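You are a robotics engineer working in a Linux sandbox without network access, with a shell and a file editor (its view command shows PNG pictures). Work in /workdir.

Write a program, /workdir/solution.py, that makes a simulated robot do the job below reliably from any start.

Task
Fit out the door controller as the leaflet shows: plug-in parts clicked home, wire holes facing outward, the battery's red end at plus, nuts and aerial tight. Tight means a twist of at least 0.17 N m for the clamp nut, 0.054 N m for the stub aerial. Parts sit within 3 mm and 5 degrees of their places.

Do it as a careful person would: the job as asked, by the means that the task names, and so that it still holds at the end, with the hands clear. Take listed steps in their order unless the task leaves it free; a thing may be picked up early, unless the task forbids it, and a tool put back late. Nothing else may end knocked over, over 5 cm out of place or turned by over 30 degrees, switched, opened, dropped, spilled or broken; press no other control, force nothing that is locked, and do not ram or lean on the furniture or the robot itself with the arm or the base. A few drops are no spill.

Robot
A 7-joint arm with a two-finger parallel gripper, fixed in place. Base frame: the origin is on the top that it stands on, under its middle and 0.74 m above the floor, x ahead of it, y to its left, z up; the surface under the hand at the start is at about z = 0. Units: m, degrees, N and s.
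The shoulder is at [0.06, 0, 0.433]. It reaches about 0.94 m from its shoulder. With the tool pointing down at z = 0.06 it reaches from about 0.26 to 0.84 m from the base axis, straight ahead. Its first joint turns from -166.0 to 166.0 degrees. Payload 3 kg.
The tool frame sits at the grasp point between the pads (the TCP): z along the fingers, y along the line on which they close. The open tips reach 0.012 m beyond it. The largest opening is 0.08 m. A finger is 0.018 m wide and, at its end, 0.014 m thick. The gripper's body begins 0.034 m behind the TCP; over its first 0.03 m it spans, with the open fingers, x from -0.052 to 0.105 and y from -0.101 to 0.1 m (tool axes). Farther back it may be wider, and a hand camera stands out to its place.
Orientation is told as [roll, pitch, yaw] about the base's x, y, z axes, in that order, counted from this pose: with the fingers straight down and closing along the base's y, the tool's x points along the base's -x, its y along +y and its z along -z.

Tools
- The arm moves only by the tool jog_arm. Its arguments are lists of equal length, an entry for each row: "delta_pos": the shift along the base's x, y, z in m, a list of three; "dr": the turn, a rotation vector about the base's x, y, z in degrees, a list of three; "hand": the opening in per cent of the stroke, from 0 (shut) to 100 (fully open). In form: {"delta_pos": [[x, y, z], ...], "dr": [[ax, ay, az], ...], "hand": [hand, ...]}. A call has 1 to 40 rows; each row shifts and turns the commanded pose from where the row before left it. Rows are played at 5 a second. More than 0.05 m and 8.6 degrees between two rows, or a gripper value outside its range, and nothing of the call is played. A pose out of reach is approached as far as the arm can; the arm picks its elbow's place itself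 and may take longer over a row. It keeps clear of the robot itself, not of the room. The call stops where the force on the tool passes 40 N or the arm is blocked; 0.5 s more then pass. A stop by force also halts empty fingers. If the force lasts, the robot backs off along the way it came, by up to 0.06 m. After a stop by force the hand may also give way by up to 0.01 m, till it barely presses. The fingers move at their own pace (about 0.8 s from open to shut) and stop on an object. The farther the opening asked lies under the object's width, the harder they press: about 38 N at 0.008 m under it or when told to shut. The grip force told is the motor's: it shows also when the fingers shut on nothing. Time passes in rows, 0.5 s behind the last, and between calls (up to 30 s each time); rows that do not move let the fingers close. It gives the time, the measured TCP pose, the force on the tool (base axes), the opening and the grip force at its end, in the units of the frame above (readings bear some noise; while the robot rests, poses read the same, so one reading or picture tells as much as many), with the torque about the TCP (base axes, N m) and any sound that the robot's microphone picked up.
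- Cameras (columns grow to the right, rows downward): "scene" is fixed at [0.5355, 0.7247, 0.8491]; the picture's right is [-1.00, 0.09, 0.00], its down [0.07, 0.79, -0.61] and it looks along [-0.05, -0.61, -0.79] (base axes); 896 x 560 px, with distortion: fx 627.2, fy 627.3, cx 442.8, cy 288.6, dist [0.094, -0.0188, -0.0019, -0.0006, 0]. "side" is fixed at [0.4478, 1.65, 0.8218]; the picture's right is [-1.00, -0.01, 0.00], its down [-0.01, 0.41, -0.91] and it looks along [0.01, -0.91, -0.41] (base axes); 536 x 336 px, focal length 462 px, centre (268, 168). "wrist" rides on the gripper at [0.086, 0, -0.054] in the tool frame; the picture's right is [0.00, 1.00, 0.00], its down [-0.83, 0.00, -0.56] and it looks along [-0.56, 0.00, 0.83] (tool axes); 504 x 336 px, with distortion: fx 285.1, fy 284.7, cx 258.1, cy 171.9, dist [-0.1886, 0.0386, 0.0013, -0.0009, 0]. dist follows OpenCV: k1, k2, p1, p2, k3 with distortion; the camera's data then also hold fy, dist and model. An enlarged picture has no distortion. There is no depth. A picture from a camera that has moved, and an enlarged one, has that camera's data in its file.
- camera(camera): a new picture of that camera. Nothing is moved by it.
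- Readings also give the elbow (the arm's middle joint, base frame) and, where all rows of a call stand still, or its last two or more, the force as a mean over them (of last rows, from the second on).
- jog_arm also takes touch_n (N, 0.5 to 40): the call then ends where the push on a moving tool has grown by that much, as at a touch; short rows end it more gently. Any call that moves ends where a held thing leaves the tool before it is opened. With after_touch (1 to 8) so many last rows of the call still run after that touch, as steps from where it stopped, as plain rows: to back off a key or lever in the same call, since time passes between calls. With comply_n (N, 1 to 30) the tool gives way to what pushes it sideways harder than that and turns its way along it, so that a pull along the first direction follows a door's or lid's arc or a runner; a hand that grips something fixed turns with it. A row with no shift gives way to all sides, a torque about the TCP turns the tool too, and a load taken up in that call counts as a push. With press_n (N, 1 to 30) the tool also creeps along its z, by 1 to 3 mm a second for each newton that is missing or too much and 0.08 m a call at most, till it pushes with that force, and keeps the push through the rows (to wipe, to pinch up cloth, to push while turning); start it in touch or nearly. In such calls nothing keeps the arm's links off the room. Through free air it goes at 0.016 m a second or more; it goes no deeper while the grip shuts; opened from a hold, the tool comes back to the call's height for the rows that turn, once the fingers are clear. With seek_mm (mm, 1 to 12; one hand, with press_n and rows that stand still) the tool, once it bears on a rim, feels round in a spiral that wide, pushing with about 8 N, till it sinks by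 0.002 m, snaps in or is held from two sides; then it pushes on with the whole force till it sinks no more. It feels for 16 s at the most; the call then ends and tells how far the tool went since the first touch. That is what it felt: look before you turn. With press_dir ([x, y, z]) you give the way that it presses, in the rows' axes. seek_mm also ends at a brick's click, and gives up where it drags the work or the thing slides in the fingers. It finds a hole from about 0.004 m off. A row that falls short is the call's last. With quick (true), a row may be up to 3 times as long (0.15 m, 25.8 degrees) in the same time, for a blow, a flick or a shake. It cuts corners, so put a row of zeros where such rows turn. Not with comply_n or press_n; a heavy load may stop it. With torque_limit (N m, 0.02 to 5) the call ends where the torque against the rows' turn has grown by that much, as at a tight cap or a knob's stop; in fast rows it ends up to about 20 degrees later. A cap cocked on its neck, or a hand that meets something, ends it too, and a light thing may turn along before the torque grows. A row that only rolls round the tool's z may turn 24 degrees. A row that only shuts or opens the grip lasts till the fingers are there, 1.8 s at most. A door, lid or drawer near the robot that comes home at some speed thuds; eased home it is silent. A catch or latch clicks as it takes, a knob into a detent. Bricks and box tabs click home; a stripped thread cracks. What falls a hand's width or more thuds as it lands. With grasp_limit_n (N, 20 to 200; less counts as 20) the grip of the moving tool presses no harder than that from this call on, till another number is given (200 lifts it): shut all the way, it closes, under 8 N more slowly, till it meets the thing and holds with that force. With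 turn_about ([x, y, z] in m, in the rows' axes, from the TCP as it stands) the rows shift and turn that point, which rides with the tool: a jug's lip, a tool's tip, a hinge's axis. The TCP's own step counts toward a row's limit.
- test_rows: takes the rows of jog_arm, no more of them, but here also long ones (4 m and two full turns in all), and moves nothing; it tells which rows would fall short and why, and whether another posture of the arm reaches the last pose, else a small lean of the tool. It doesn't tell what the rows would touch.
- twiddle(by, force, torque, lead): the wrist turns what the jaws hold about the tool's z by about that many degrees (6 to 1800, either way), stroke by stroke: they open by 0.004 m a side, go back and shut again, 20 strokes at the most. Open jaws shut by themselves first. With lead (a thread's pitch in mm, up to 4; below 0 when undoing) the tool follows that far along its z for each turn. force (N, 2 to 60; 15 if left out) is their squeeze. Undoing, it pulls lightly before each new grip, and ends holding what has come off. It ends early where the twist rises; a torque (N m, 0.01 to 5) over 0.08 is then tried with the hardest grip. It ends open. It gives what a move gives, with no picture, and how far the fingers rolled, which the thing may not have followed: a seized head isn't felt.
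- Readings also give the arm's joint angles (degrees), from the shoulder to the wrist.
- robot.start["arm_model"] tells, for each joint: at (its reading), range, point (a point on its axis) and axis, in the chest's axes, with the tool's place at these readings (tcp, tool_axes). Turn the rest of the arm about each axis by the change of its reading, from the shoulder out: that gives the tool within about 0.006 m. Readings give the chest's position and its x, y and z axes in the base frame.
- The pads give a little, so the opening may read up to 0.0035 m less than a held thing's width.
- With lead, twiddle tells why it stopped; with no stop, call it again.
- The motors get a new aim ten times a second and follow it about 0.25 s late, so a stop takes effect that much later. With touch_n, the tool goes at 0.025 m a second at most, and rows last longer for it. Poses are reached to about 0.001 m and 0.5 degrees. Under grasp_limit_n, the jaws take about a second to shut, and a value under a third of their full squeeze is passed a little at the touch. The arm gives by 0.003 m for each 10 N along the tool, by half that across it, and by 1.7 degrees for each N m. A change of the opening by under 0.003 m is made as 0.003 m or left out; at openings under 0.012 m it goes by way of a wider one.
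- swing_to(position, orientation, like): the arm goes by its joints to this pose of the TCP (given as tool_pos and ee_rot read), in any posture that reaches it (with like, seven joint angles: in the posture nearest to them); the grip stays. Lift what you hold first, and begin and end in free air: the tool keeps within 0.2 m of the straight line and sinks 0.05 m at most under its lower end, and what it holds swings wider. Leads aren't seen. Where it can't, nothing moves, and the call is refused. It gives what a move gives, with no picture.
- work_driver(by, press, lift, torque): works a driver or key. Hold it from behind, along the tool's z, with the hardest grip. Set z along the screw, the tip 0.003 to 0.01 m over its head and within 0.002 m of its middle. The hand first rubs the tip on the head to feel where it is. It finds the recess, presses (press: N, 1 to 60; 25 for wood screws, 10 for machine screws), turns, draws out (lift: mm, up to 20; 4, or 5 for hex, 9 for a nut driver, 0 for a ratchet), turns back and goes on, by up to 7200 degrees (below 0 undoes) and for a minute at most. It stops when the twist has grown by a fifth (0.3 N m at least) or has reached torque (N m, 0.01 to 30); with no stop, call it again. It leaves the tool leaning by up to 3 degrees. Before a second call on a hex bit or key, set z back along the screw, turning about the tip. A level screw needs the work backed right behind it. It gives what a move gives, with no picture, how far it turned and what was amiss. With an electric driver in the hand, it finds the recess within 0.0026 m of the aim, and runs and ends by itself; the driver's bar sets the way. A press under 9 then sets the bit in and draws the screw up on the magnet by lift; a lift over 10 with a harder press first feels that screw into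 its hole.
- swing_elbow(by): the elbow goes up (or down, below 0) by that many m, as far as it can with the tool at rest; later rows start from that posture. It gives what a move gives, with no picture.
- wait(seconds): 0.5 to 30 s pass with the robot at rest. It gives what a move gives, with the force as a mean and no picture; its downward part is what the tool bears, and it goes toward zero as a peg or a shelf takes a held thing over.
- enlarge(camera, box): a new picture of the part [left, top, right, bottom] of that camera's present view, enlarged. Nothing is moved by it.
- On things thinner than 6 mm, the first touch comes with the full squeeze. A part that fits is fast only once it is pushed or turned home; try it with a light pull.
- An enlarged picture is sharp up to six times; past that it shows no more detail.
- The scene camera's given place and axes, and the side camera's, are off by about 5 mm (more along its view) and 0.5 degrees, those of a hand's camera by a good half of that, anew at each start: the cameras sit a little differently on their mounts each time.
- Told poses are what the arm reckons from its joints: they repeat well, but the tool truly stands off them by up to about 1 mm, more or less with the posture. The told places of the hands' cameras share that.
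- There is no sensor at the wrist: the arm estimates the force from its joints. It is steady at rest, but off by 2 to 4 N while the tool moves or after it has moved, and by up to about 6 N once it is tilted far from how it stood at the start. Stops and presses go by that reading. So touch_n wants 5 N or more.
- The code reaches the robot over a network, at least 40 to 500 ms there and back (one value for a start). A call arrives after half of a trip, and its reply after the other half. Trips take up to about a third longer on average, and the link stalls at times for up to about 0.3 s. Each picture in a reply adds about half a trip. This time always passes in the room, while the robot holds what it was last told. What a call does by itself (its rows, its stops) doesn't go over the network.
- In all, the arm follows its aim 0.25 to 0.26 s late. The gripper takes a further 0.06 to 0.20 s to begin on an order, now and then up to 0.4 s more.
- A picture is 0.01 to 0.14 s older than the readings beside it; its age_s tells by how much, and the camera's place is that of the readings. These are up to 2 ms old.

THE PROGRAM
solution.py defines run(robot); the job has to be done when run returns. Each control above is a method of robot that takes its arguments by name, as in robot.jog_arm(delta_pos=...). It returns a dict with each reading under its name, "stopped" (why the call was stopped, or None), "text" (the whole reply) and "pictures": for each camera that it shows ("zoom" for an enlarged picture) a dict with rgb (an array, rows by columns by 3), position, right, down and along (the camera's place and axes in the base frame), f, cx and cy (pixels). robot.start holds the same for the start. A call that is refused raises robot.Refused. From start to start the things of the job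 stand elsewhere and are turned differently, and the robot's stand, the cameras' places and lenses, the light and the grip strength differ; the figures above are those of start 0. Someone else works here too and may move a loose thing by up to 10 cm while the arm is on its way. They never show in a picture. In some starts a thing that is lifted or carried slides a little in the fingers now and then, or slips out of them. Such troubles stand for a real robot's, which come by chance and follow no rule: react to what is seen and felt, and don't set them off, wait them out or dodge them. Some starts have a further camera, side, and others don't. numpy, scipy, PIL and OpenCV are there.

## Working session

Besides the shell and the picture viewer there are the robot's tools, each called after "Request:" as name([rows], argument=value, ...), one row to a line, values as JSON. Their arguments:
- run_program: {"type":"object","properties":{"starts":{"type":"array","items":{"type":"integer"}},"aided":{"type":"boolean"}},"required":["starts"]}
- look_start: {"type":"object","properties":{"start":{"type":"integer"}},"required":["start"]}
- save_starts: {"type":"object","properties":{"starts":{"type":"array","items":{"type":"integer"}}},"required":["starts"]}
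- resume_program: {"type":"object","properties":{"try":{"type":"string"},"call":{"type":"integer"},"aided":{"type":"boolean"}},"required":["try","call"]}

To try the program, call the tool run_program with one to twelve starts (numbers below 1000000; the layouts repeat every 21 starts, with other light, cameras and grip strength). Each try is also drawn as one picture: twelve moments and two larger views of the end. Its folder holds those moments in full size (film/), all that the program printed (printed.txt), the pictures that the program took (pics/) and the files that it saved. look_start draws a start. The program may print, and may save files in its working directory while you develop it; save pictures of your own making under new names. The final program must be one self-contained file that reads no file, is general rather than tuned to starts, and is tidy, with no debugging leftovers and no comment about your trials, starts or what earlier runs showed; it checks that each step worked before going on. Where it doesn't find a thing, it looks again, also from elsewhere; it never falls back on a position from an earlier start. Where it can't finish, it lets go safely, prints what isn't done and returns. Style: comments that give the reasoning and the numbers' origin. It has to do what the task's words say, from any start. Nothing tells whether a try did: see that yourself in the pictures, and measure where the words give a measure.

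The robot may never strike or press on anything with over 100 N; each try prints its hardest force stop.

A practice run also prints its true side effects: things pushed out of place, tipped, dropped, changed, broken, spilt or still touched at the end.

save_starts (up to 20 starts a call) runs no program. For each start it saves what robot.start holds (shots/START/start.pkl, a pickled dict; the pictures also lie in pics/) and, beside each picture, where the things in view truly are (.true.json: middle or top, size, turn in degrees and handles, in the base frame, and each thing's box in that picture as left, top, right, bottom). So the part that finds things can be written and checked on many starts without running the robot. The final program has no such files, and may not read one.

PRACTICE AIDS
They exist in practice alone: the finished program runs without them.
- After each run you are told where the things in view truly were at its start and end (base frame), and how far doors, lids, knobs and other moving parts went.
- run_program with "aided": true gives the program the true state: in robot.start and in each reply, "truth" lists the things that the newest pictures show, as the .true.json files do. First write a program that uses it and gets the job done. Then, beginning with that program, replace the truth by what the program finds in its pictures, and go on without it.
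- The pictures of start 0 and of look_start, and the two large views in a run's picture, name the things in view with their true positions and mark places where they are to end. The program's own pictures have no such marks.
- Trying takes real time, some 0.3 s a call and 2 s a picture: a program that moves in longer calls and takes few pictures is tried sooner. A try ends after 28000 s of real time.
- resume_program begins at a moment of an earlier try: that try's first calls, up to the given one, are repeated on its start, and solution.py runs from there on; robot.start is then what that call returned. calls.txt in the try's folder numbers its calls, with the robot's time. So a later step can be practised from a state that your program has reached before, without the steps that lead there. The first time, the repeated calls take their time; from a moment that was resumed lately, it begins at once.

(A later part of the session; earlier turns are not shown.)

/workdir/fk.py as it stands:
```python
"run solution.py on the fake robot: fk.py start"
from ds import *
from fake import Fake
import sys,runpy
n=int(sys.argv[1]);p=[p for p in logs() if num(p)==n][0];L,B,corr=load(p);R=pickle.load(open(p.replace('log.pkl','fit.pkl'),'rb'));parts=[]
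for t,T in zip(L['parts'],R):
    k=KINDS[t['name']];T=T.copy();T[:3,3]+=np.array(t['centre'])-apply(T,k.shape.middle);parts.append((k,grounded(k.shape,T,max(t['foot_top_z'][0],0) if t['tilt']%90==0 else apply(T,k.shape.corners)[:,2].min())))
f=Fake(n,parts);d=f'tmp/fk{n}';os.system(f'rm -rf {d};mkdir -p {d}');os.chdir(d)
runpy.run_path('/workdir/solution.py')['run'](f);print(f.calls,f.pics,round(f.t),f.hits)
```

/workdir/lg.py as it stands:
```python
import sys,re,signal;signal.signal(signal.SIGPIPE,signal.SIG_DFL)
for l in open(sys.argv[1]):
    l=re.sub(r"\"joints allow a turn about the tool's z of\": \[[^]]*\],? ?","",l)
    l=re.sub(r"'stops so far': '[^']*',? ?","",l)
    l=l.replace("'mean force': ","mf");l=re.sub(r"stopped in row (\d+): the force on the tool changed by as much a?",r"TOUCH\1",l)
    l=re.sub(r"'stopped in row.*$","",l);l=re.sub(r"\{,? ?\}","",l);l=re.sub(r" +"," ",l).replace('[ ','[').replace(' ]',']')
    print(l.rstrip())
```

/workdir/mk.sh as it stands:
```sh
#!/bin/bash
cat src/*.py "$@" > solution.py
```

```bash
cd /workdir && ./mk.sh dbg.py && wc -l solution.py && tail -3 solution.py && ps aux | grep fk.py | head
```

```text
2641 solution.py
_wrap(_G,'agreement',_a)
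_wrap(_G,'peel',lambda r,dt,s,*a:P('PEEL',s,r and (r[0][:3,3]*1e3,Rotation.from_matrix(r[0][:3,:3]@DOWN).as_euler('xyz',degrees=True),r[1]*1e3),round(dt,1)))
_wrap(Job,'uncover',lambda r,dt,*a:P('UNCOVER',r))
agent    13162  0.0  0.0   4320  2680 ?        S    07:32   0:00 grep fk.py
```

Request:
run_program(starts=[136,57,63,29,37,38,39,54,70,44], aided=true)

```text
start 136: the program ran to its end; ended at 2498 s after 1188 calls; force stops 1, the hardest at 40 N; side effects: none; picture: runs/024_start136/film.png
truly, at the start (base frame, m): standby battery middle [0.255, -0.255, 0.036], turned -90.0 degrees; battery clamp middle [0.4, -0.13, 0.013], turned 83.0 degrees; orange terminal plug middle [0.332, 0.241, 0.016], turned 171.0 degrees; green terminal plug middle [0.193, 0.42, 0.008], turned 75.0 degrees; blue terminal plug middle [0.331, 0.357, 0.011], turned -174.0 degrees; grey terminal plug middle [0.194, 0.246, 0.016], turned -23.0 degrees; lock relay middle [0.417, 0.362, 0.015], turned 83.0 degrees; lock relay middle [0.405, 0.09, 0.019], turned -80.0 degrees; purple plug-in fuse middle [0.318, 0.419, 0.003], turned 55.0 degrees; red plug-in fuse middle [0.491, 0.275, 0.005], turned -45.0 degrees; speech card middle [0.379, 0.14, 0.024], turned -90.0 degrees; radio module middle [0.095, -0.288, 0.01], turned -57.0 degrees; clamp nut middle [0.299, -0.373, 0.016], turned 113.0 degrees; clamp nut middle [0.315, -0.443, 0.016], turned 85.0 degrees; stub aerial middle [0.38, -0.35, 0.041], turned -90.0 degrees; orange t-shirt middle [0.567, 0.383, 0.044], its own corners (two of the hem, then the upper outer ends) [[0.473, 0.375, 0.004], [0.577, 0.402, 0.002], [0.486, 0.253, 0.01], [0.498, 0.442, 0.001]], the middle of its top edge [0.677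, 0.351, 0.004], 12% lying open
truly, at the end (base frame, m): standby battery middle [0.285, -0.139, 0.04], turned -90.0 degrees; battery clamp middle [0.285, -0.14, 0.069], turned -90.0 degrees; orange terminal plug middle [0.229, 0.073, 0.032], turned -90.0 degrees; green terminal plug middle [0.229, 0.032, 0.032], turned -90.0 degrees; blue terminal plug middle [0.229, -0.014, 0.032], turned -92.0 degrees; grey terminal plug middle [0.229, -0.063, 0.032], turned -90.0 degrees; lock relay middle [0.277, 0.064, 0.036], turned -90.0 degrees; lock relay middle [0.277, 0.018, 0.036], turned -90.0 degrees; purple plug-in fuse middle [0.277, -0.03, 0.03], turned -90.0 degrees; red plug-in fuse middle [0.277, -0.068, 0.03], turned 90.0 degrees; speech card middle [0.335, 0.055, 0.036], turned 90.0 degrees; radio module middle [0.335, -0.007, 0.029], turned 90.0 degrees; clamp nut middle [0.285, -0.175, 0.082], turned -89.0 degrees; clamp nut middle [0.285, -0.105, 0.082], turned -96.0 degrees; stub aerial middle [0.337, -0.067, 0.058], turned 157.0 degrees; controller chassis middle [0.285, -0.05, 0.046], turned -90.0 degrees
relay: the part is not where it was
battery clamp: the part slipped out of the fingers
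All parts are fitted.

start 57: the program ran to its end; ended at 2061 s after 1012 calls; force stops 2, the hardest at 57 N; side effects: none; picture: runs/024_start57/film.png
truly, at the start (base frame, m): standby battery middle [0.195, -0.255, 0.036], turned 180.0 degrees; battery clamp middle [0.089, -0.474, 0.01], turned -102.0 degrees; orange terminal plug middle [0.656, -0.331, 0.016], turned -61.0 degrees; green terminal plug middle [0.827, -0.287, 0.008], turned 180.0 degrees; blue terminal plug middle [0.73, -0.307, 0.018], turned -9.0 degrees; grey terminal plug middle [0.714, -0.188, 0.016], turned -140.0 degrees; lock relay middle [0.82, -0.17, 0.014], turned -26.0 degrees; lock relay middle [0.625, -0.571, 0.011], turned 87.0 degrees; purple plug-in fuse middle [0.776, -0.235, 0.011], turned -106.0 degrees; red plug-in fuse middle [0.668, -0.117, 0.003], turned -32.0 degrees; speech card middle [0.59, -0.379, 0.024], turned 180.0 degrees; radio module middle [0.32, -0.423, 0.018], turned -178.0 degrees; clamp nut middle [0.101, -0.316, 0.016], turned -129.0 degrees; clamp nut middle [0.079, -0.261, 0.016], turned -7.0 degrees; stub aerial middle [0.1, -0.38, 0.041], turned 180.0 degrees; controller chassis middle [0.4, -0.285, 0.046], turned 180.0 degrees
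truly, at the end (base frame, m): standby battery middle [0.31, -0.285, 0.04], turned 180.0 degrees; battery clamp middle [0.31, -0.286, 0.069], turned 0.0 degrees; orange terminal plug middle [0.522, -0.23, 0.032], turned 180.0 degrees; green terminal plug middle [0.481, -0.23, 0.032], turned -180.0 degrees; blue terminal plug middle [0.436, -0.229, 0.032], turned 180.0 degrees; grey terminal plug middle [0.387, -0.229, 0.032], turned 180.0 degrees; lock relay middle [0.514, -0.278, 0.036], turned -180.0 degrees; lock relay middle [0.468, -0.277, 0.036], turned 0.0 degrees; purple plug-in fuse middle [0.42, -0.277, 0.03], turned 0.0 degrees; red plug-in fuse middle [0.382, -0.277, 0.031], turned 0.0 degrees; speech card middle [0.505, -0.336, 0.036], turned 0.0 degrees; radio module middle [0.443, -0.335, 0.029], turned -1.0 degrees; clamp nut middle [0.275, -0.285, 0.082], turned -44.0 degrees; clamp nut middle [0.345, -0.285, 0.082], turned -26.0 degrees; stub aerial middle [0.383, -0.337, 0.058], turned -8.0 degrees; controller leaflet middle [0.373, -0.587, 0.133], turned -180.0 degrees
purple fuse: the part has slid too far between the pads
relay: the part is not where it was
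relay: the part has given way between the pads
All parts are fitted.

start 63: the program ran to its end; ended at 1928 s after 945 calls; force stops 1, the hardest at 55 N; side effects: none; picture: runs/024_start63/film.png
truly, at the start (base frame, m): standby battery middle [0.283, -0.078, 0.036], turned -135.0 degrees; battery clamp middle [0.186, 0.16, 0.005], turned 2.0 degrees; orange terminal plug middle [0.669, 0.226, 0.016], turned -78.0 degrees; green terminal plug middle [0.69, 0.351, 0.016], turned -113.0 degrees; blue terminal plug middle [0.765, 0.323, 0.012], turned 133.0 degrees; grey terminal plug middle [0.627, 0.291, 0.016], turned -68.0 degrees; lock relay middle [0.797, 0.263, 0.019], turned -110.0 degrees; lock relay middle [0.798, 0.122, 0.011], turned 14.0 degrees; purple plug-in fuse middle [0.484, 0.356, 0.003], turned -9.0 degrees; red plug-in fuse middle [0.551, 0.323, 0.007], turned -24.0 degrees; speech card middle [0.65, 0.114, 0.024], turned -135.0 degrees; radio module middle [0.231, -0.163, 0.018], turned 27.0 degrees; clamp nut middle [0.277, -0.185, 0.016], turned -47.0 degrees; clamp nut middle [0.249, -0.245, 0.016], turned 133.0 degrees; stub aerial middle [0.304, -0.233, 0.041], turned -135.0 degrees; controller leaflet middle [0.677, -0.138, 0.133], turned -134.0 degrees
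truly, at the end (base frame, m): standby battery middle [0.385, -0.016, 0.04], turned -135.0 degrees; battery clamp middle [0.384, -0.017, 0.069], turned 45.0 degrees; orange terminal plug middle [0.496, 0.173, 0.032], turned -135.0 degrees; green terminal plug middle [0.467, 0.144, 0.032], turned -135.0 degrees; blue terminal plug middle [0.434, 0.112, 0.032], turned -135.0 degrees; grey terminal plug middle [0.4, 0.077, 0.032], turned -135.0 degrees; lock relay middle [0.524, 0.133, 0.036], turned 45.0 degrees; lock relay middle [0.492, 0.1, 0.036], turned -135.0 degrees; purple plug-in fuse middle [0.457, 0.066, 0.03], turned 45.0 degrees; red plug-in fuse middle [0.43, 0.04, 0.03], turned 45.0 degrees; speech card middle [0.558, 0.085, 0.036], turned -135.0 degrees; radio module middle [0.515, 0.042, 0.029], turned -135.0 degrees; clamp nut middle [0.41, 0.008, 0.082], turned 54.0 degrees; clamp nut middle [0.36, -0.042, 0.082], turned -117.0 degrees; stub aerial middle [0.474, -0.002, 0.058], turned 41.0 degrees; controller kit board middle [0.463, 0.032, 0.009], turned -135.0 degrees
blue plug: the part slipped out of the fingers
relay: the part slipped out of the fingers
radio module: the part slipped out of the fingers
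speech card: the hand is held back
All parts are fitted.

start 29: the program ran to its end; ended at 2286 s after 900 calls; force stops 0; side effects: none; picture: runs/024_start29/film.png
truly, at the start (base frame, m): standby battery middle [0.195, -0.205, 0.036], turned 180.0 degrees; battery clamp middle [0.001, -0.305, 0.013], turned -47.0 degrees; orange terminal plug middle [0.7, -0.245, 0.016], turned 176.0 degrees; green terminal plug middle [0.78, -0.175, 0.016], turned 106.0 degrees; blue terminal plug middle [0.809, -0.275, 0.014], turned 70.0 degrees; grey terminal plug middle [0.66, -0.18, 0.02], turned 180.0 degrees; lock relay middle [0.704, -0.168, 0.019], turned 96.0 degrees; lock relay middle [0.556, -0.365, 0.019], turned 73.0 degrees; purple plug-in fuse middle [0.679, -0.333, 0.019], turned 76.0 degrees; red plug-in fuse middle [0.77, -0.134, 0.011], turned -62.0 degrees; speech card middle [0.59, -0.329, 0.024], turned 180.0 degrees; radio module middle [0.254, -0.025, 0.01], turned 137.0 degrees; clamp nut middle [0.11, -0.24, 0.016], turned 180.0 degrees; clamp nut middle [-0.012, -0.191, 0.011], turned -71.0 degrees; stub aerial middle [0.1, -0.33, 0.041], turned 180.0 degrees; controller kit board middle [0.4, -0.255, 0.009], turned 180.0 degrees
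truly, at the end (base frame, m): standby battery middle [0.309, -0.234, 0.04], turned 180.0 degrees; battery clamp middle [0.309, -0.234, 0.069], turned 0.0 degrees; orange terminal plug middle [0.522, -0.179, 0.032], turned -180.0 degrees; green terminal plug middle [0.481, -0.179, 0.032], turned 180.0 degrees; blue terminal plug middle [0.435, -0.179, 0.032], turned 180.0 degrees; grey terminal plug middle [0.386, -0.179, 0.032], turned 180.0 degrees; lock relay middle [0.514, -0.227, 0.036], turned -180.0 degrees; lock relay middle [0.467, -0.228, 0.036], turned -180.0 degrees; purple plug-in fuse middle [0.419, -0.227, 0.03], turned 180.0 degrees; red plug-in fuse middle [0.382, -0.227, 0.03], turned 0.0 degrees; speech card middle [0.504, -0.285, 0.036], turned 0.0 degrees; radio module middle [0.442, -0.285, 0.029], turned 180.0 degrees; clamp nut middle [0.344, -0.235, 0.082], turned 46.0 degrees; clamp nut middle [0.274, -0.235, 0.082], turned -158.0 degrees; stub aerial middle [0.382, -0.287, 0.058], turned 4.0 degrees; controller chassis middle [0.4, -0.235, 0.046], turned 180.0 degrees
All parts are fitted.

start 37: the program ran to its end; ended at 1751 s after 860 calls; force stops 0; side effects: none; picture: runs/024_start37/film.png
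truly, at the start (base frame, m): standby battery middle [0.255, -0.155, 0.036], turned -90.0 degrees; battery clamp middle [0.39, -0.336, 0.013], turned 133.0 degrees; orange terminal plug middle [0.311, 0.302, 0.016], turned 71.0 degrees; green terminal plug middle [0.262, 0.39, 0.016], turned -149.0 degrees; blue terminal plug middle [0.315, 0.429, 0.016], turned 142.0 degrees; grey terminal plug middle [0.111, 0.294, 0.008], turned -1.0 degrees; lock relay middle [0.401, 0.439, 0.019], turned 9.0 degrees; lock relay middle [0.152, 0.457, 0.011], turned 4.0 degrees; purple plug-in fuse middle [0.431, 0.28, 0.011], turned -70.0 degrees; red plug-in fuse middle [0.26, 0.495, 0.003], turned 36.0 degrees; speech card middle [0.379, 0.24, 0.024], turned -90.0 degrees; radio module middle [0.415, -0.086, 0.018], turned -48.0 degrees; clamp nut middle [0.23, -0.28, 0.016], turned -121.0 degrees; clamp nut middle [0.279, -0.317, 0.016], turned 70.0 degrees; stub aerial middle [0.38, -0.25, 0.041], turned -90.0 degrees; controller chassis middle [0.285, 0.05, 0.046], turned -90.0 degrees
truly, at the end (base frame, m): standby battery middle [0.286, -0.04, 0.039], turned -90.0 degrees; battery clamp middle [0.286, -0.04, 0.069], turned -90.0 degrees; orange terminal plug middle [0.229, 0.173, 0.032], turned -90.0 degrees; green terminal plug middle [0.229, 0.131, 0.032], turned -90.0 degrees; blue terminal plug middle [0.229, 0.086, 0.032], turned -90.0 degrees; grey terminal plug middle [0.229, 0.037, 0.032], turned -90.0 degrees; lock relay middle [0.277, 0.164, 0.036], turned -89.0 degrees; lock relay middle [0.277, 0.119, 0.036], turned -90.0 degrees; purple plug-in fuse middle [0.277, 0.07, 0.03], turned -90.0 degrees; red plug-in fuse middle [0.277, 0.032, 0.03], turned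 -90.0 degrees; speech card middle [0.335, 0.156, 0.036], turned 90.0 degrees; radio module middle [0.335, 0.094, 0.029], turned -90.0 degrees; clamp nut middle [0.285, -0.074, 0.082], turned 140.0 degrees; clamp nut middle [0.285, -0.004, 0.082], turned 22.0 degrees; stub aerial middle [0.337, 0.034, 0.058], turned -180.0 degrees; controller chassis middle [0.285, 0.051, 0.046], turned -90.0 degrees
grey plug: the part is not where it was
All parts are fitted.

start 38: the program ran to its end; ended at 2376 s after 1260 calls; force stops 0; side effects: none; picture: runs/024_start38/film.png
truly, at the start (base frame, m): standby battery middle [0.195, -0.255, 0.036], turned -180.0 degrees; battery clamp middle [-0.027, -0.349, 0.01], turned -33.0 degrees; orange terminal plug middle [0.684, -0.306, 0.016], turned -80.0 degrees; green terminal plug middle [0.721, -0.25, 0.017], turned -94.0 degrees; blue terminal plug middle [0.773, -0.319, 0.016], turned -180.0 degrees; grey terminal plug middle [0.654, -0.186, 0.016], turned -114.0 degrees; lock relay middle [0.497, -0.426, 0.019], turned 157.0 degrees; lock relay middle [0.649, -0.346, 0.019], turned -105.0 degrees; purple plug-in fuse middle [0.584, -0.425, 0.011], turned 34.0 degrees; red plug-in fuse middle [0.749, -0.348, 0.011], turned -44.0 degrees; speech card middle [0.59, -0.379, 0.024], turned -180.0 degrees; radio module middle [0.025, -0.424, 0.018], turned -122.0 degrees; clamp nut middle [0.11, -0.29, 0.016], turned -180.0 degrees; clamp nut middle [0.081, -0.24, 0.016], turned -171.0 degrees; stub aerial middle [0.1, -0.38, 0.041], turned -180.0 degrees; controller chassis middle [0.4, -0.285, 0.046], turned -180.0 degrees
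truly, at the end (base frame, m): standby battery middle [0.31, -0.285, 0.04], turned 180.0 degrees; battery clamp middle [0.311, -0.284, 0.069], turned 0.0 degrees; orange terminal plug middle [0.523, -0.229, 0.032], turned 180.0 degrees; green terminal plug middle [0.481, -0.229, 0.032], turned -180.0 degrees; blue terminal plug middle [0.436, -0.229, 0.032], turned -180.0 degrees; grey terminal plug middle [0.386, -0.244, 0.03], turned 180.0 degrees; lock relay middle [0.514, -0.277, 0.036], turned 180.0 degrees; lock relay middle [0.468, -0.277, 0.036], turned 0.0 degrees; purple plug-in fuse middle [0.42, -0.277, 0.03], turned 0.0 degrees; red plug-in fuse middle [0.382, -0.277, 0.03], turned 0.0 degrees; speech card middle [0.505, -0.335, 0.036], turned -180.0 degrees; radio module middle [0.443, -0.335, 0.029], turned 0.0 degrees; clamp nut middle [0.345, -0.285, 0.082], turned 17.0 degrees; clamp nut middle [0.275, -0.285, 0.082], turned -175.0 degrees; stub aerial middle [0.383, -0.337, 0.058], turned -5.0 degrees; yellow duster middle [-0.022, -0.567, 0.021], its own corners [[0.022, -0.652, 0.001], [-0.066, -0.613, 0.001], [-0.051, -0.617, 0.003], [0.068, -0.511, 0.001]], 22% lying open
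truly, parts that move: brown postal box right side turns from 90 (shut) to 0 (open) degrees: 0 at the start, 0 to 0 on the way, 0 at the end
grey plug: the part slipped out of the fingers
blue plug: the part does not go in
relay: the part is not where it was
battery: the part slipped out of the fingers
clamp nut: the part does not go in
Not done: grey plug

start 39: the program ran to its end; ended at 2151 s after 1047 calls; force stops 0; side effects: none; picture: runs/024_start39/film.png
truly, at the start (base frame, m): standby battery middle [0.255, -0.455, 0.036], turned -90.0 degrees; battery clamp middle [0.22, -0.565, 0.013], turned -90.0 degrees; orange terminal plug middle [0.336, -0.003, 0.016], turned -127.0 degrees; green terminal plug middle [0.255, 0.154, 0.015], turned 131.0 degrees; blue terminal plug middle [0.395, 0.193, 0.008], turned 118.0 degrees; grey terminal plug middle [0.219, 0.048, 0.016], turned 31.0 degrees; lock relay middle [0.34, 0.148, 0.019], turned -49.0 degrees; lock relay middle [0.316, 0.231, 0.011], turned 18.0 degrees; purple plug-in fuse middle [0.31, 0.034, 0.011], turned 8.0 degrees; red plug-in fuse middle [0.417, -0.168, 0.011], turned 44.0 degrees; speech card middle [0.379, -0.06, 0.024], turned -90.0 degrees; radio module middle [0.438, -0.612, 0.018], turned -71.0 degrees; clamp nut middle [0.29, -0.54, 0.016], turned -90.0 degrees; clamp nut middle [0.32, -0.648, 0.016], turned -41.0 degrees; stub aerial middle [0.38, -0.55, 0.041], turned -90.0 degrees; controller leaflet middle [0.568, -0.196, 0.133], turned -88.0 degrees
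truly, at the end (base frame, m): standby battery middle [0.285, -0.34, 0.04], turned -90.0 degrees; battery clamp middle [0.285, -0.341, 0.069], turned 90.0 degrees; orange terminal plug middle [0.229, -0.128, 0.032], turned -90.0 degrees; green terminal plug middle [0.229, -0.169, 0.032], turned -90.0 degrees; blue terminal plug middle [0.229, -0.215, 0.032], turned -90.0 degrees; grey terminal plug middle [0.229, -0.264, 0.032], turned -91.0 degrees; lock relay middle [0.277, -0.136, 0.036], turned -91.0 degrees; lock relay middle [0.278, -0.182, 0.037], turned -90.0 degrees; purple plug-in fuse middle [0.277, -0.23, 0.03], turned 90.0 degrees; red plug-in fuse middle [0.277, -0.268, 0.03], turned 90.0 degrees; speech card middle [0.335, -0.145, 0.036], turned 90.0 degrees; radio module middle [0.335, -0.207, 0.029], turned 90.0 degrees; clamp nut middle [0.285, -0.305, 0.082], turned 137.0 degrees; clamp nut middle [0.284, -0.375, 0.082], turned 71.0 degrees; stub aerial middle [0.337, -0.267, 0.058], turned 112.0 degrees; controller kit board middle [0.305, -0.25, 0.009], turned -90.0 degrees
truly, parts that move: brown postal box front wall turns from 90 (shut) to 0 (open) degrees: -0 at the start, -0 to -0 on the way, -0 at the end
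green plug: the part has given way between the pads
orange plug: the part slipped out of the fingers
battery: the part slipped out of the fingers
All parts are fitted.

start 54: the program ran to its end; ended at 2020 s after 919 calls; force stops 1, the hardest at 40 N; side effects: none; picture: runs/024_start54/film.png
truly, at the start (base frame, m): standby battery middle [0.283, -0.007, 0.036], turned -135.0 degrees; battery clamp middle [0.246, -0.198, 0.013], turned 11.0 degrees; orange terminal plug middle [0.665, 0.332, 0.016], turned -50.0 degrees; green terminal plug middle [0.665, 0.43, 0.018], turned 121.0 degrees; blue terminal plug middle [0.756, 0.368, 0.016], turned -179.0 degrees; grey terminal plug middle [0.594, 0.34, 0.02], turned -135.0 degrees; lock relay middle [0.713, 0.5, 0.011], turned -51.0 degrees; lock relay middle [0.735, 0.172, 0.016], turned 50.0 degrees; purple plug-in fuse middle [0.699, 0.143, 0.007], turned 45.0 degrees; red plug-in fuse middle [0.759, 0.209, 0.011], turned 156.0 degrees; speech card middle [0.65, 0.185, 0.024], turned -135.0 degrees; radio module middle [0.488, -0.044, 0.018], turned -123.0 degrees; clamp nut middle [0.248, -0.092, 0.016], turned -135.0 degrees; clamp nut middle [0.198, -0.27, 0.008], turned 109.0 degrees; stub aerial middle [0.304, -0.163, 0.041], turned -135.0 degrees; controller leaflet middle [0.659, -0.095, 0.133], turned -135.0 degrees
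truly, at the end (base frame, m): standby battery middle [0.385, 0.052, 0.039], turned -135.0 degrees; battery clamp middle [0.386, 0.053, 0.069], turned -135.0 degrees; orange terminal plug middle [0.496, 0.242, 0.032], turned -135.0 degrees; green terminal plug middle [0.467, 0.213, 0.032], turned -135.0 degrees; blue terminal plug middle [0.435, 0.181, 0.032], turned -135.0 degrees; grey terminal plug middle [0.4, 0.147, 0.032], turned -135.0 degrees; lock relay middle [0.524, 0.203, 0.036], turned -135.0 degrees; lock relay middle [0.491, 0.17, 0.036], turned 45.0 degrees; purple plug-in fuse middle [0.457, 0.136, 0.03], turned 45.0 degrees; red plug-in fuse middle [0.431, 0.109, 0.03], turned 45.0 degrees; speech card middle [0.559, 0.155, 0.036], turned 45.0 degrees; radio module middle [0.515, 0.111, 0.029], turned 45.0 degrees; clamp nut middle [0.361, 0.028, 0.082], turned 19.0 degrees; clamp nut middle [0.41, 0.077, 0.082], turned -43.0 degrees; stub aerial middle [0.474, 0.067, 0.058], turned 33.0 degrees; controller chassis middle [0.449, 0.116, 0.046], turned -135.0 degrees
blue plug: the part has slid too far between the pads
relay: the part has given way between the pads
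clamp nut: the hand has wandered off, perhaps with the board
All parts are fitted.

start 70: the program ran to its end; ended at 2010 s after 889 calls; force stops 1, the hardest at 40 N; side effects: none; picture: runs/024_start70/film.png
truly, at the start (base frame, m): standby battery middle [0.071, -0.29, 0.036], turned -135.0 degrees; battery clamp middle [-0.032, -0.343, 0.013], turned -135.0 degrees; orange terminal plug middle [0.428, 0.051, 0.016], turned -115.0 degrees; green terminal plug middle [0.375, 0.258, 0.008], turned 131.0 degrees; blue terminal plug middle [0.457, 0.083, 0.016], turned -37.0 degrees; grey terminal plug middle [0.39, 0.093, 0.018], turned 124.0 degrees; lock relay middle [0.641, 0.103, 0.011], turned -95.0 degrees; lock relay middle [0.391, -0.22, 0.019], turned -24.0 degrees; purple plug-in fuse middle [0.458, -0.189, 0.003], turned -136.0 degrees; red plug-in fuse middle [0.26, -0.327, 0.011], turned -165.0 degrees; speech card middle [0.438, -0.098, 0.024], turned -135.0 degrees; radio module middle [0.216, -0.39, 0.018], turned 180.0 degrees; clamp nut middle [0.049, -0.424, 0.016], turned 117.0 degrees; clamp nut middle [-0.114, -0.441, 0.008], turned 73.0 degrees; stub aerial middle [0.092, -0.445, 0.041], turned -135.0 degrees; orange t-shirt middle [0.742, -0.059, 0.044], its own corners (two of the hem, then the upper outer ends) [[0.67, 0.001, 0.004], [0.763, -0.053, 0.002], [0.594, -0.093, 0.012], [0.736, 0.032, 0.001]], the middle of its top edge [0.798, -0.16, 0.004], 12% lying open
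truly, at the end (base frame, m): standby battery middle [0.174, -0.231, 0.04], turned -135.0 degrees; battery clamp middle [0.175, -0.231, 0.069], turned 45.0 degrees; orange terminal plug middle [0.285, -0.04, 0.032], turned -135.0 degrees; green terminal plug middle [0.255, -0.07, 0.032], turned -135.0 degrees; blue terminal plug middle [0.223, -0.102, 0.032], turned -135.0 degrees; grey terminal plug middle [0.189, -0.136, 0.032], turned -135.0 degrees; lock relay middle [0.313, -0.08, 0.036], turned -135.0 degrees; lock relay middle [0.28, -0.113, 0.036], turned 45.0 degrees; purple plug-in fuse middle [0.246, -0.147, 0.03], turned -135.0 degrees; red plug-in fuse middle [0.219, -0.174, 0.03], turned -135.0 degrees; speech card middle [0.347, -0.128, 0.036], turned 45.0 degrees; radio module middle [0.303, -0.171, 0.029], turned 45.0 degrees; clamp nut middle [0.149, -0.255, 0.082], turned 180.0 degrees; clamp nut middle [0.199, -0.205, 0.082], turned -158.0 degrees; stub aerial middle [0.262, -0.215, 0.058], turned -25.0 degrees; controller kit board middle [0.251, -0.18, 0.009], turned -135.0 degrees
relay: the part has given way between the pads
All parts are fitted.

start 44: the program ran to its end; ended at 2018 s after 960 calls; force stops 0; side effects: none; picture: runs/024_start44/film.png
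truly, at the start (base frame, m): standby battery middle [0.145, -0.255, 0.036], turned 180.0 degrees; battery clamp middle [-0.029, -0.437, 0.013], turned 120.0 degrees; orange terminal plug middle [0.61, -0.29, 0.02], turned 180.0 degrees; green terminal plug middle [0.758, -0.204, 0.014], turned 78.0 degrees; blue terminal plug middle [0.691, -0.317, 0.016], turned -108.0 degrees; grey terminal plug middle [0.627, -0.25, 0.017], turned -7.0 degrees; lock relay middle [0.736, -0.268, 0.019], turned -36.0 degrees; lock relay middle [0.648, -0.327, 0.019], turned -177.0 degrees; purple plug-in fuse middle [0.545, -0.419, 0.011], turned -114.0 degrees; red plug-in fuse middle [0.839, -0.29, 0.003], turned -11.0 degrees; speech card middle [0.54, -0.379, 0.024], turned 180.0 degrees; radio module middle [0.095, -0.449, 0.015], turned -95.0 degrees; clamp nut middle [0.014, -0.272, 0.016], turned 148.0 degrees; clamp nut middle [-0.011, -0.33, 0.016], turned 131.0 degrees; stub aerial middle [0.05, -0.38, 0.041], turned 180.0 degrees; controller leaflet middle [0.343, -0.565, 0.133], turned -177.0 degrees
truly, at the end (base frame, m): standby battery middle [0.261, -0.285, 0.04], turned -180.0 degrees; battery clamp middle [0.261, -0.285, 0.069], turned 180.0 degrees; orange terminal plug middle [0.473, -0.229, 0.032], turned -180.0 degrees; green terminal plug middle [0.431, -0.229, 0.032], turned -180.0 degrees; blue terminal plug middle [0.386, -0.229, 0.032], turned -180.0 degrees; grey terminal plug middle [0.337, -0.229, 0.032], turned 180.0 degrees; lock relay middle [0.464, -0.277, 0.036], turned -180.0 degrees; lock relay middle [0.418, -0.277, 0.036], turned 180.0 degrees; purple plug-in fuse middle [0.37, -0.277, 0.03], turned 0.0 degrees; red plug-in fuse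 middle [0.332, -0.277, 0.03], turned 0.0 degrees; speech card middle [0.455, -0.335, 0.036], turned 180.0 degrees; radio module middle [0.393, -0.335, 0.029], turned 0.0 degrees; clamp nut middle [0.295, -0.285, 0.082], turned 64.0 degrees; clamp nut middle [0.225, -0.285, 0.082], turned 17.0 degrees; stub aerial middle [0.333, -0.337, 0.058], turned 29.0 degrees; controller chassis middle [0.35, -0.285, 0.046], turned -180.0 degrees
relay: the part has given way between the pads
speech card: the hand is held back
clamp nut: the part has slid too far between the pads
All parts are fitted.
```

```bash
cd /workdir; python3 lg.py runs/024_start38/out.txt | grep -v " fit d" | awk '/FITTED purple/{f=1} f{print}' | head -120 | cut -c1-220
```

```text
260 415 FITTED purple fuse cpu 126 real 1041
260 415 PLAN grey plug up [0. 1. -0.] width 37.5 46 at [0. 9.3 22.7] lean -35 (55, 'stage [456. -104.] up [0. 0. 1.]') 1.4
265 426 look_again d061 [-1.1 0.5 -0.1 -0. -0.1 -0.1]
265 426 shares 0.84
267 430 jog {'touch_n': 7} [0. 0. -41.5] z 25.4 F [0.9, -0.2, -1.0] o 45.2
268 430 look_again d062 [0.4 -0.3 -0.2 -0.1 -0.1 -0.1]
268 430 shares 0.87
271 435 jog {'touch_n': 15} [0. 0. 44.7] z 70.5 F [1.4, -0.5, -0.3] o 36.8
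271 435 low_route 6 0.0
278 442 CHECK True [0.91 0.91]
280 446 jog {'touch_n': 6} [0. 0. -48.9] z 25.6 F [0.8, -1.6, -0.8] o 36.8
281 448 jog {'touch_n': 5} [0. 0. -6.] z 22.8 F [0.3, -1.9, -0.7] o 36.8 TOUCH4
282 449 jog {'touch_n': 5} [0. 0. -2.7] z 22.8 F [0.3, -1.5, -0.2] o 36.8 TOUCH2
285 453 jog {'touch_n': 15} [0. 0. 34.8] z 58.2 F [1.4, -1.4, -1.9] o 45.8
286 454 jog {'touch_n': 15} [0. 0. 11.1] z 69.2 F [1.1, -0.2, -1.2] o 45.8
291 460 interpret d066 grey plug 2 score 566 lead 171 [0.69 0.64] [457.9 -104.2 11.5] up [0.01 0.01 1.] 2.7
291 460 PLAN grey plug up [0.01 0.01 1.] width 37.5 46 at [0. 0. 24.] lean 1 (0, 'SEAT') 1.0
295 470 look_again d067 [-0.2 -0.9 0.4 -0.2 0. 0.]
295 470 shares 0.85
297 474 jog {'touch_n': 7} [0. 0. -41.4] z 23.0 F [0.6, 0.2, -0.8] o 45.8
298 474 look_again d068 [-0.2 0.3 0.3 -0.1 0.2 -0.1]
298 474 shares 0.79
301 479 jog {'touch_n': 15} [0. 0. 52.8] z 76.0 F [1.1, -0.5, -0.1] o 36.8
301 479 low_route 4 0.0
305 486 swi [0.] z 75.6 F [2.2, 0.6, -0.5] o 0.0 the held thing left the tool; the commanded pose is now the
305 486 TROUBLE in line_up the part slipped out of the fingers
305 486 TROUBLE in seat the part slipped out of the fingers
307 488 jog {'touch_n': 15} [0. 0. 20.] z 95.7 F [1.5, 1.1, -0.2] o 0.0
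307 488 RECOVERED from the part slipped out of the fingers
308 490 jog {'touch_n': 15} [0. 0. 30.4] z 125.8 F [1.9, 0.0, -0.8] o 0.0
310 492 match_board 0.7
310 492 settled d071 [-0.3 0.3 -0.7 -0.1 0.1 0.]
310 492 agree 0.3
310 492 settled d072 [-0.3 -1.2 -0.3 -0.1 0. -0.4]
310 492 agree 0.29
310 492 CHECK_BOARD [0. 0. 0. 0. 0. 0.] 1.5
314 498 interpret d073 grey plug 2 score -136 lead 999 [0.31 -0.31] [385.5 -224.5 31.1] up [0.05 -0.34 0.94] 0.7
324 508 interpret d074 grey plug 2 score -95 lead 12 [0.18 -0.28] [219.5 -497.2 11.] up [-0.98 -0.02 -0.21] 3.1
329 517 interpret d075 grey plug 2 score -89 lead 38 [0.28 -0.22] [27.2 -426.7 19.8] up [0.03 0.55 -0.83] 2.2
333 524 interpret d076 grey plug 2 score -393 lead 54 [0.05 -0.55] [-196.3 -247.1 7.5] up [-0.57 0.16 -0.8] 2.2
376 560 survey 8 3
380 568 interpret d077 grey plug 2 score -35 lead 6 [0.38 -0.21] [402.8 -495.3 22.6] up [-0.07 0.28 -0.96] 2.9
382 574 interpret d078 grey plug 3 score -83 lead 68 [0.24 -0.14] [409.2 -502. 25.6] up [0.14 -0.99 -0.03] 3.9
387 585 interpret d079 grey plug 2 score -468 lead 29 [0.09 -0.96] [908.8 -481.8 16.1] up [-0.82 0.53 -0.2] 2.5
391 592 interpret d080 grey plug 2 score -561 lead 14 [0.07 -0.94] [924.7 -502. 19.1] up [0.84 0.52 0.14] 2.3
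395 599 interpret d081 grey plug 2 score -145 lead 44 [0.25 -0.31] [746.1 -382.5 8.1] up [-0. 1. 0.] 2.4
399 605 interpret d082 grey plug 2 score -150 lead 18 [0.27 -0.32] [746.2 -381.4 8.1] up [0. 1. -0.] 2.9
403 612 interpret d083 grey plug 2 score -158 lead 14 [0.28 -0.28] [670.3 -377.8 9.6] up [-0.08 0.95 -0.31] 2.8
444 641 survey 8 4
450 656 interpret d084 grey plug 2 score -56 lead 70 [0.14 0.07] [-169.7 -681.3 25.4] up [-0.93 0.26 -0.27] 2.3
454 663 interpret d085 grey plug 2 score -501 lead 56 [0.15 -0.99] [24.6 -593.7 22.4] up [0.93 -0.05 -0.36] 2.2
457 670 jog {'touch_n': 15} [0. 0. 58.5] z 185.8 F [0.9, -0.9, -0.2] o 80.0
459 672 interpret d086 grey plug 2 score -424 lead 13 [0.13 -0.98] [33.2 -610.7 16.4] up [-0.93 0.35 -0.15] 2.2
463 678 interpret d087 grey plug 2 score -444 lead 11 [0.1 -0.99] [34.1 -620.3 21.7] up [0.93 0.33 0.12] 1.6
467 684 interpret d088 grey plug 2 score -469 lead 51 [0.08 -0.98] [-97. -542. 17.] up [0.86 -0.08 -0.5] 1.7
472 694 jog {'touch_n': 15} [0. 0. 5.] z 177.6 F [0.2, -0.8, -1.2] o 80.0
475 696 interpret d089 grey plug 2 score -333 lead 19 [0.12 -0.93] [742.8 -631.3 17.3] up [0.74 -0.16 0.65] 2.5
475 696 find_again grey plug False
475 696 UNCOVER False
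475 696 FAILED grey plug cpu 204 real 1676
475 696 PLAN blue plug up [-0. 1. -0.] width 22.5 30 at [0. 15.4 21.1] lean 55 (-35, 'SEAT') 0.6
477 705 jog {'touch_n': 15} [0. 0. 12.9] z 228.0 F [1.3, -0.8, 0.4] o 30.4
481 712 look_again d090 [0.2 0.3 0.1 -0. -0. 0.3]
481 712 shares 0.8
483 715 jog {'touch_n': 7} [0. 0. -42.8] z 31.7 F [0.3, -1.9, -0.9] o 30.4
484 715 look_again d091 [-0.1 -0. 0.1 -0. -0. 0.1]
484 715 shares 0.86
487 720 jog {'touch_n': 15} [0. 0. 48.6] z 80.5 F [0.4, -0.7, -0.9] o 21.5
487 720 low_route 4 0.0
492 726 CHECK True [0.82 0.74]
494 729 jog {'touch_n': 8} [0. 0. -31.9] z 57.5 F [1.5, 1.1, 0.8] o 21.5
495 729 CHECK True [0.81 0.65]
497 729 as_seen d096 [-0.4 -0.8 0.1 -0. -0.2 -0.]
497 729 LINEUP shift [-0.4 -0.8 0.1]
498 731 jog {'touch_n': 10} [-0.5 -0.8 0.] z 57.6 F [1.5, 0.9, 1.2] o 21.5
499 733 jog {'touch_n': 14} [0. 0. -20.9] z 51.1 F [1.8, 0.6, 1.0] o 21.5 TOUCH9
499 733 PUSH 14 left 9.3 clicked False
500 735 jog {'touch_n': 24} [0. 0. -17.5] z 49.1 F [1.2, 0.7, 3.0] o 21.7 TOUCH7
500 735 PUSH 24 left 7.3 clicked False
501 736 jog {'touch_n': 15} [0. 0. 3.5] z 52.2 F [2.0, 0.1, 1.8] o 21.7
502 736 CHECK True [0.68 0.71]
503 738 jog {'touch_n': 10} [0. -1.5 0.] z 52.3 F [1.7, 0.2, 1.6] o 21.7
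504 739 jog {'touch_n': 14} [0. 0. -16.] z 49.7 F [2.7, 1.4, 3.5] o 21.7 TOUCH6
504 739 PUSH 14 left 7.9 clicked False
505 741 jog {'touch_n': 24} [0. 0. -16.1] z 49.5 F [3.5, 1.2, 2.6] o 21.7 TOUCH6
505 741 PUSH 24 left 7.7 clicked False
506 742 jog {'touch_n': 15} [0. 0. 3.1] z 51.6 F [3.1, 1.8, 1.5] o 21.7
507 742 CHECK True [0.66 0.71]
508 743 jog {'touch_n': 10} [-0. 3. 0.] z 52.8 F [2.5, -0.7, 1.5] o 21.7
509 745 jog {'touch_n': 14} [0. 0. -16.] z 49.5 F [2.5, -0.6, 2.2] o 21.7 TOUCH6
509 745 PUSH 14 left 7.7 clicked False
510 747 jog {'touch_n': 24} [0. 0. -15.9] z 49.3 F [2.2, 0.0, 3.0] o 21.7 TOUCH6
510 747 PUSH 24 left 7.5 clicked False
511 748 jog {'touch_n': 15} [0. 0. 3.3] z 52.4 F [2.9, -0.2, 1.7] o 21.7
512 748 CHECK True [0.64 0.7]
513 749 jog {'touch_n': 10} [-1.3 -1.5 0.] z 52.1 F [3.1, -0.3, 1.7] o 21.7
514 751 jog {'touch_n': 14} [0. 0. -16.] z 48.9 F [4.5, 1.2, 3.9] o 21.7 TOUCH6
514 751 PUSH 14 left 7.1 clicked False
515 753 jog {'touch_n': 24} [0. 0. -15.3] z 48.6 F [4.7, 0.8, 2.8] o 21.7 TOUCH6
515 753 PUSH 24 left 6.8 clicked False
516 754 jog {'touch_n': 15} [0. 0. 4.] z 52.5 F [4.0, -0.7, 0.9] o 21.7
517 754 CHECK True [0.65 0.73]
518 755 jog {'touch_n': 10} [2.6 0. 0.] z 52.5 F [3.0, -0.5, 1.0] o 21.7
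519 757 jog {'touch_n': 14} [0. 0. -16.] z 49.7 F [3.3, 0.1, 2.3] o 21.7 TOUCH5
519 757 PUSH 14 left 7.9 clicked False
520 759 jog {'touch_n': 24} [0. 0. -16.1] z 49.6 F [2.8, 0.3, 1.5] o 21.7 TOUCH6
520 759 PUSH 24 left 7.8 clicked False
521 760 jog {'touch_n': 15} [0. 0. 3.] z 51.9 F [2.2, 0.0, 0.9] o 21.7
522 760 CHECK True [0.61 0.69]
523 761 jog {'touch_n': 10} [-1.3 -3. 0.] z 53.0 F [3.3, 2.3, 1.4] o 21.7
524 763 jog {'touch_n': 14} [0. 0. -16.] z 50.2 F [3.4, 2.5, 4.0] o 21.7 TOUCH6
524 763 PUSH 14 left 8.4 clicked False
525 765 jog {'touch_n': 24} [0. 0. -16.6] z 49.9 F [3.4, 1.7, 3.6] o 21.7 TOUCH7
525 765 PUSH 24 left 8.1 clicked False
526 766 jog {'touch_n': 15} [0. 0. 3.] z 51.8 F [5.2, 3.0, 1.1] o 21.7
527 766 CHECK True [0.63 0.67]
528 767 jog {'touch_n': 10} [-0. 6. 0.] z 52.3 F [2.9, -0.6, 0.4] o 21.7
529 769 jog {'touch_n': 14} [0. 0. -16.3] z 49.3 F [3.3, 0.3, 0.9] o 21.7 TOUCH6
529 769 PUSH 14 left 7.5 clicked False
530 771 jog {'touch_n': 24} [0. 0. -15.7] z 48.3 F [2.8, 0.0, 1.8] o 21.7 TOUCH7
```

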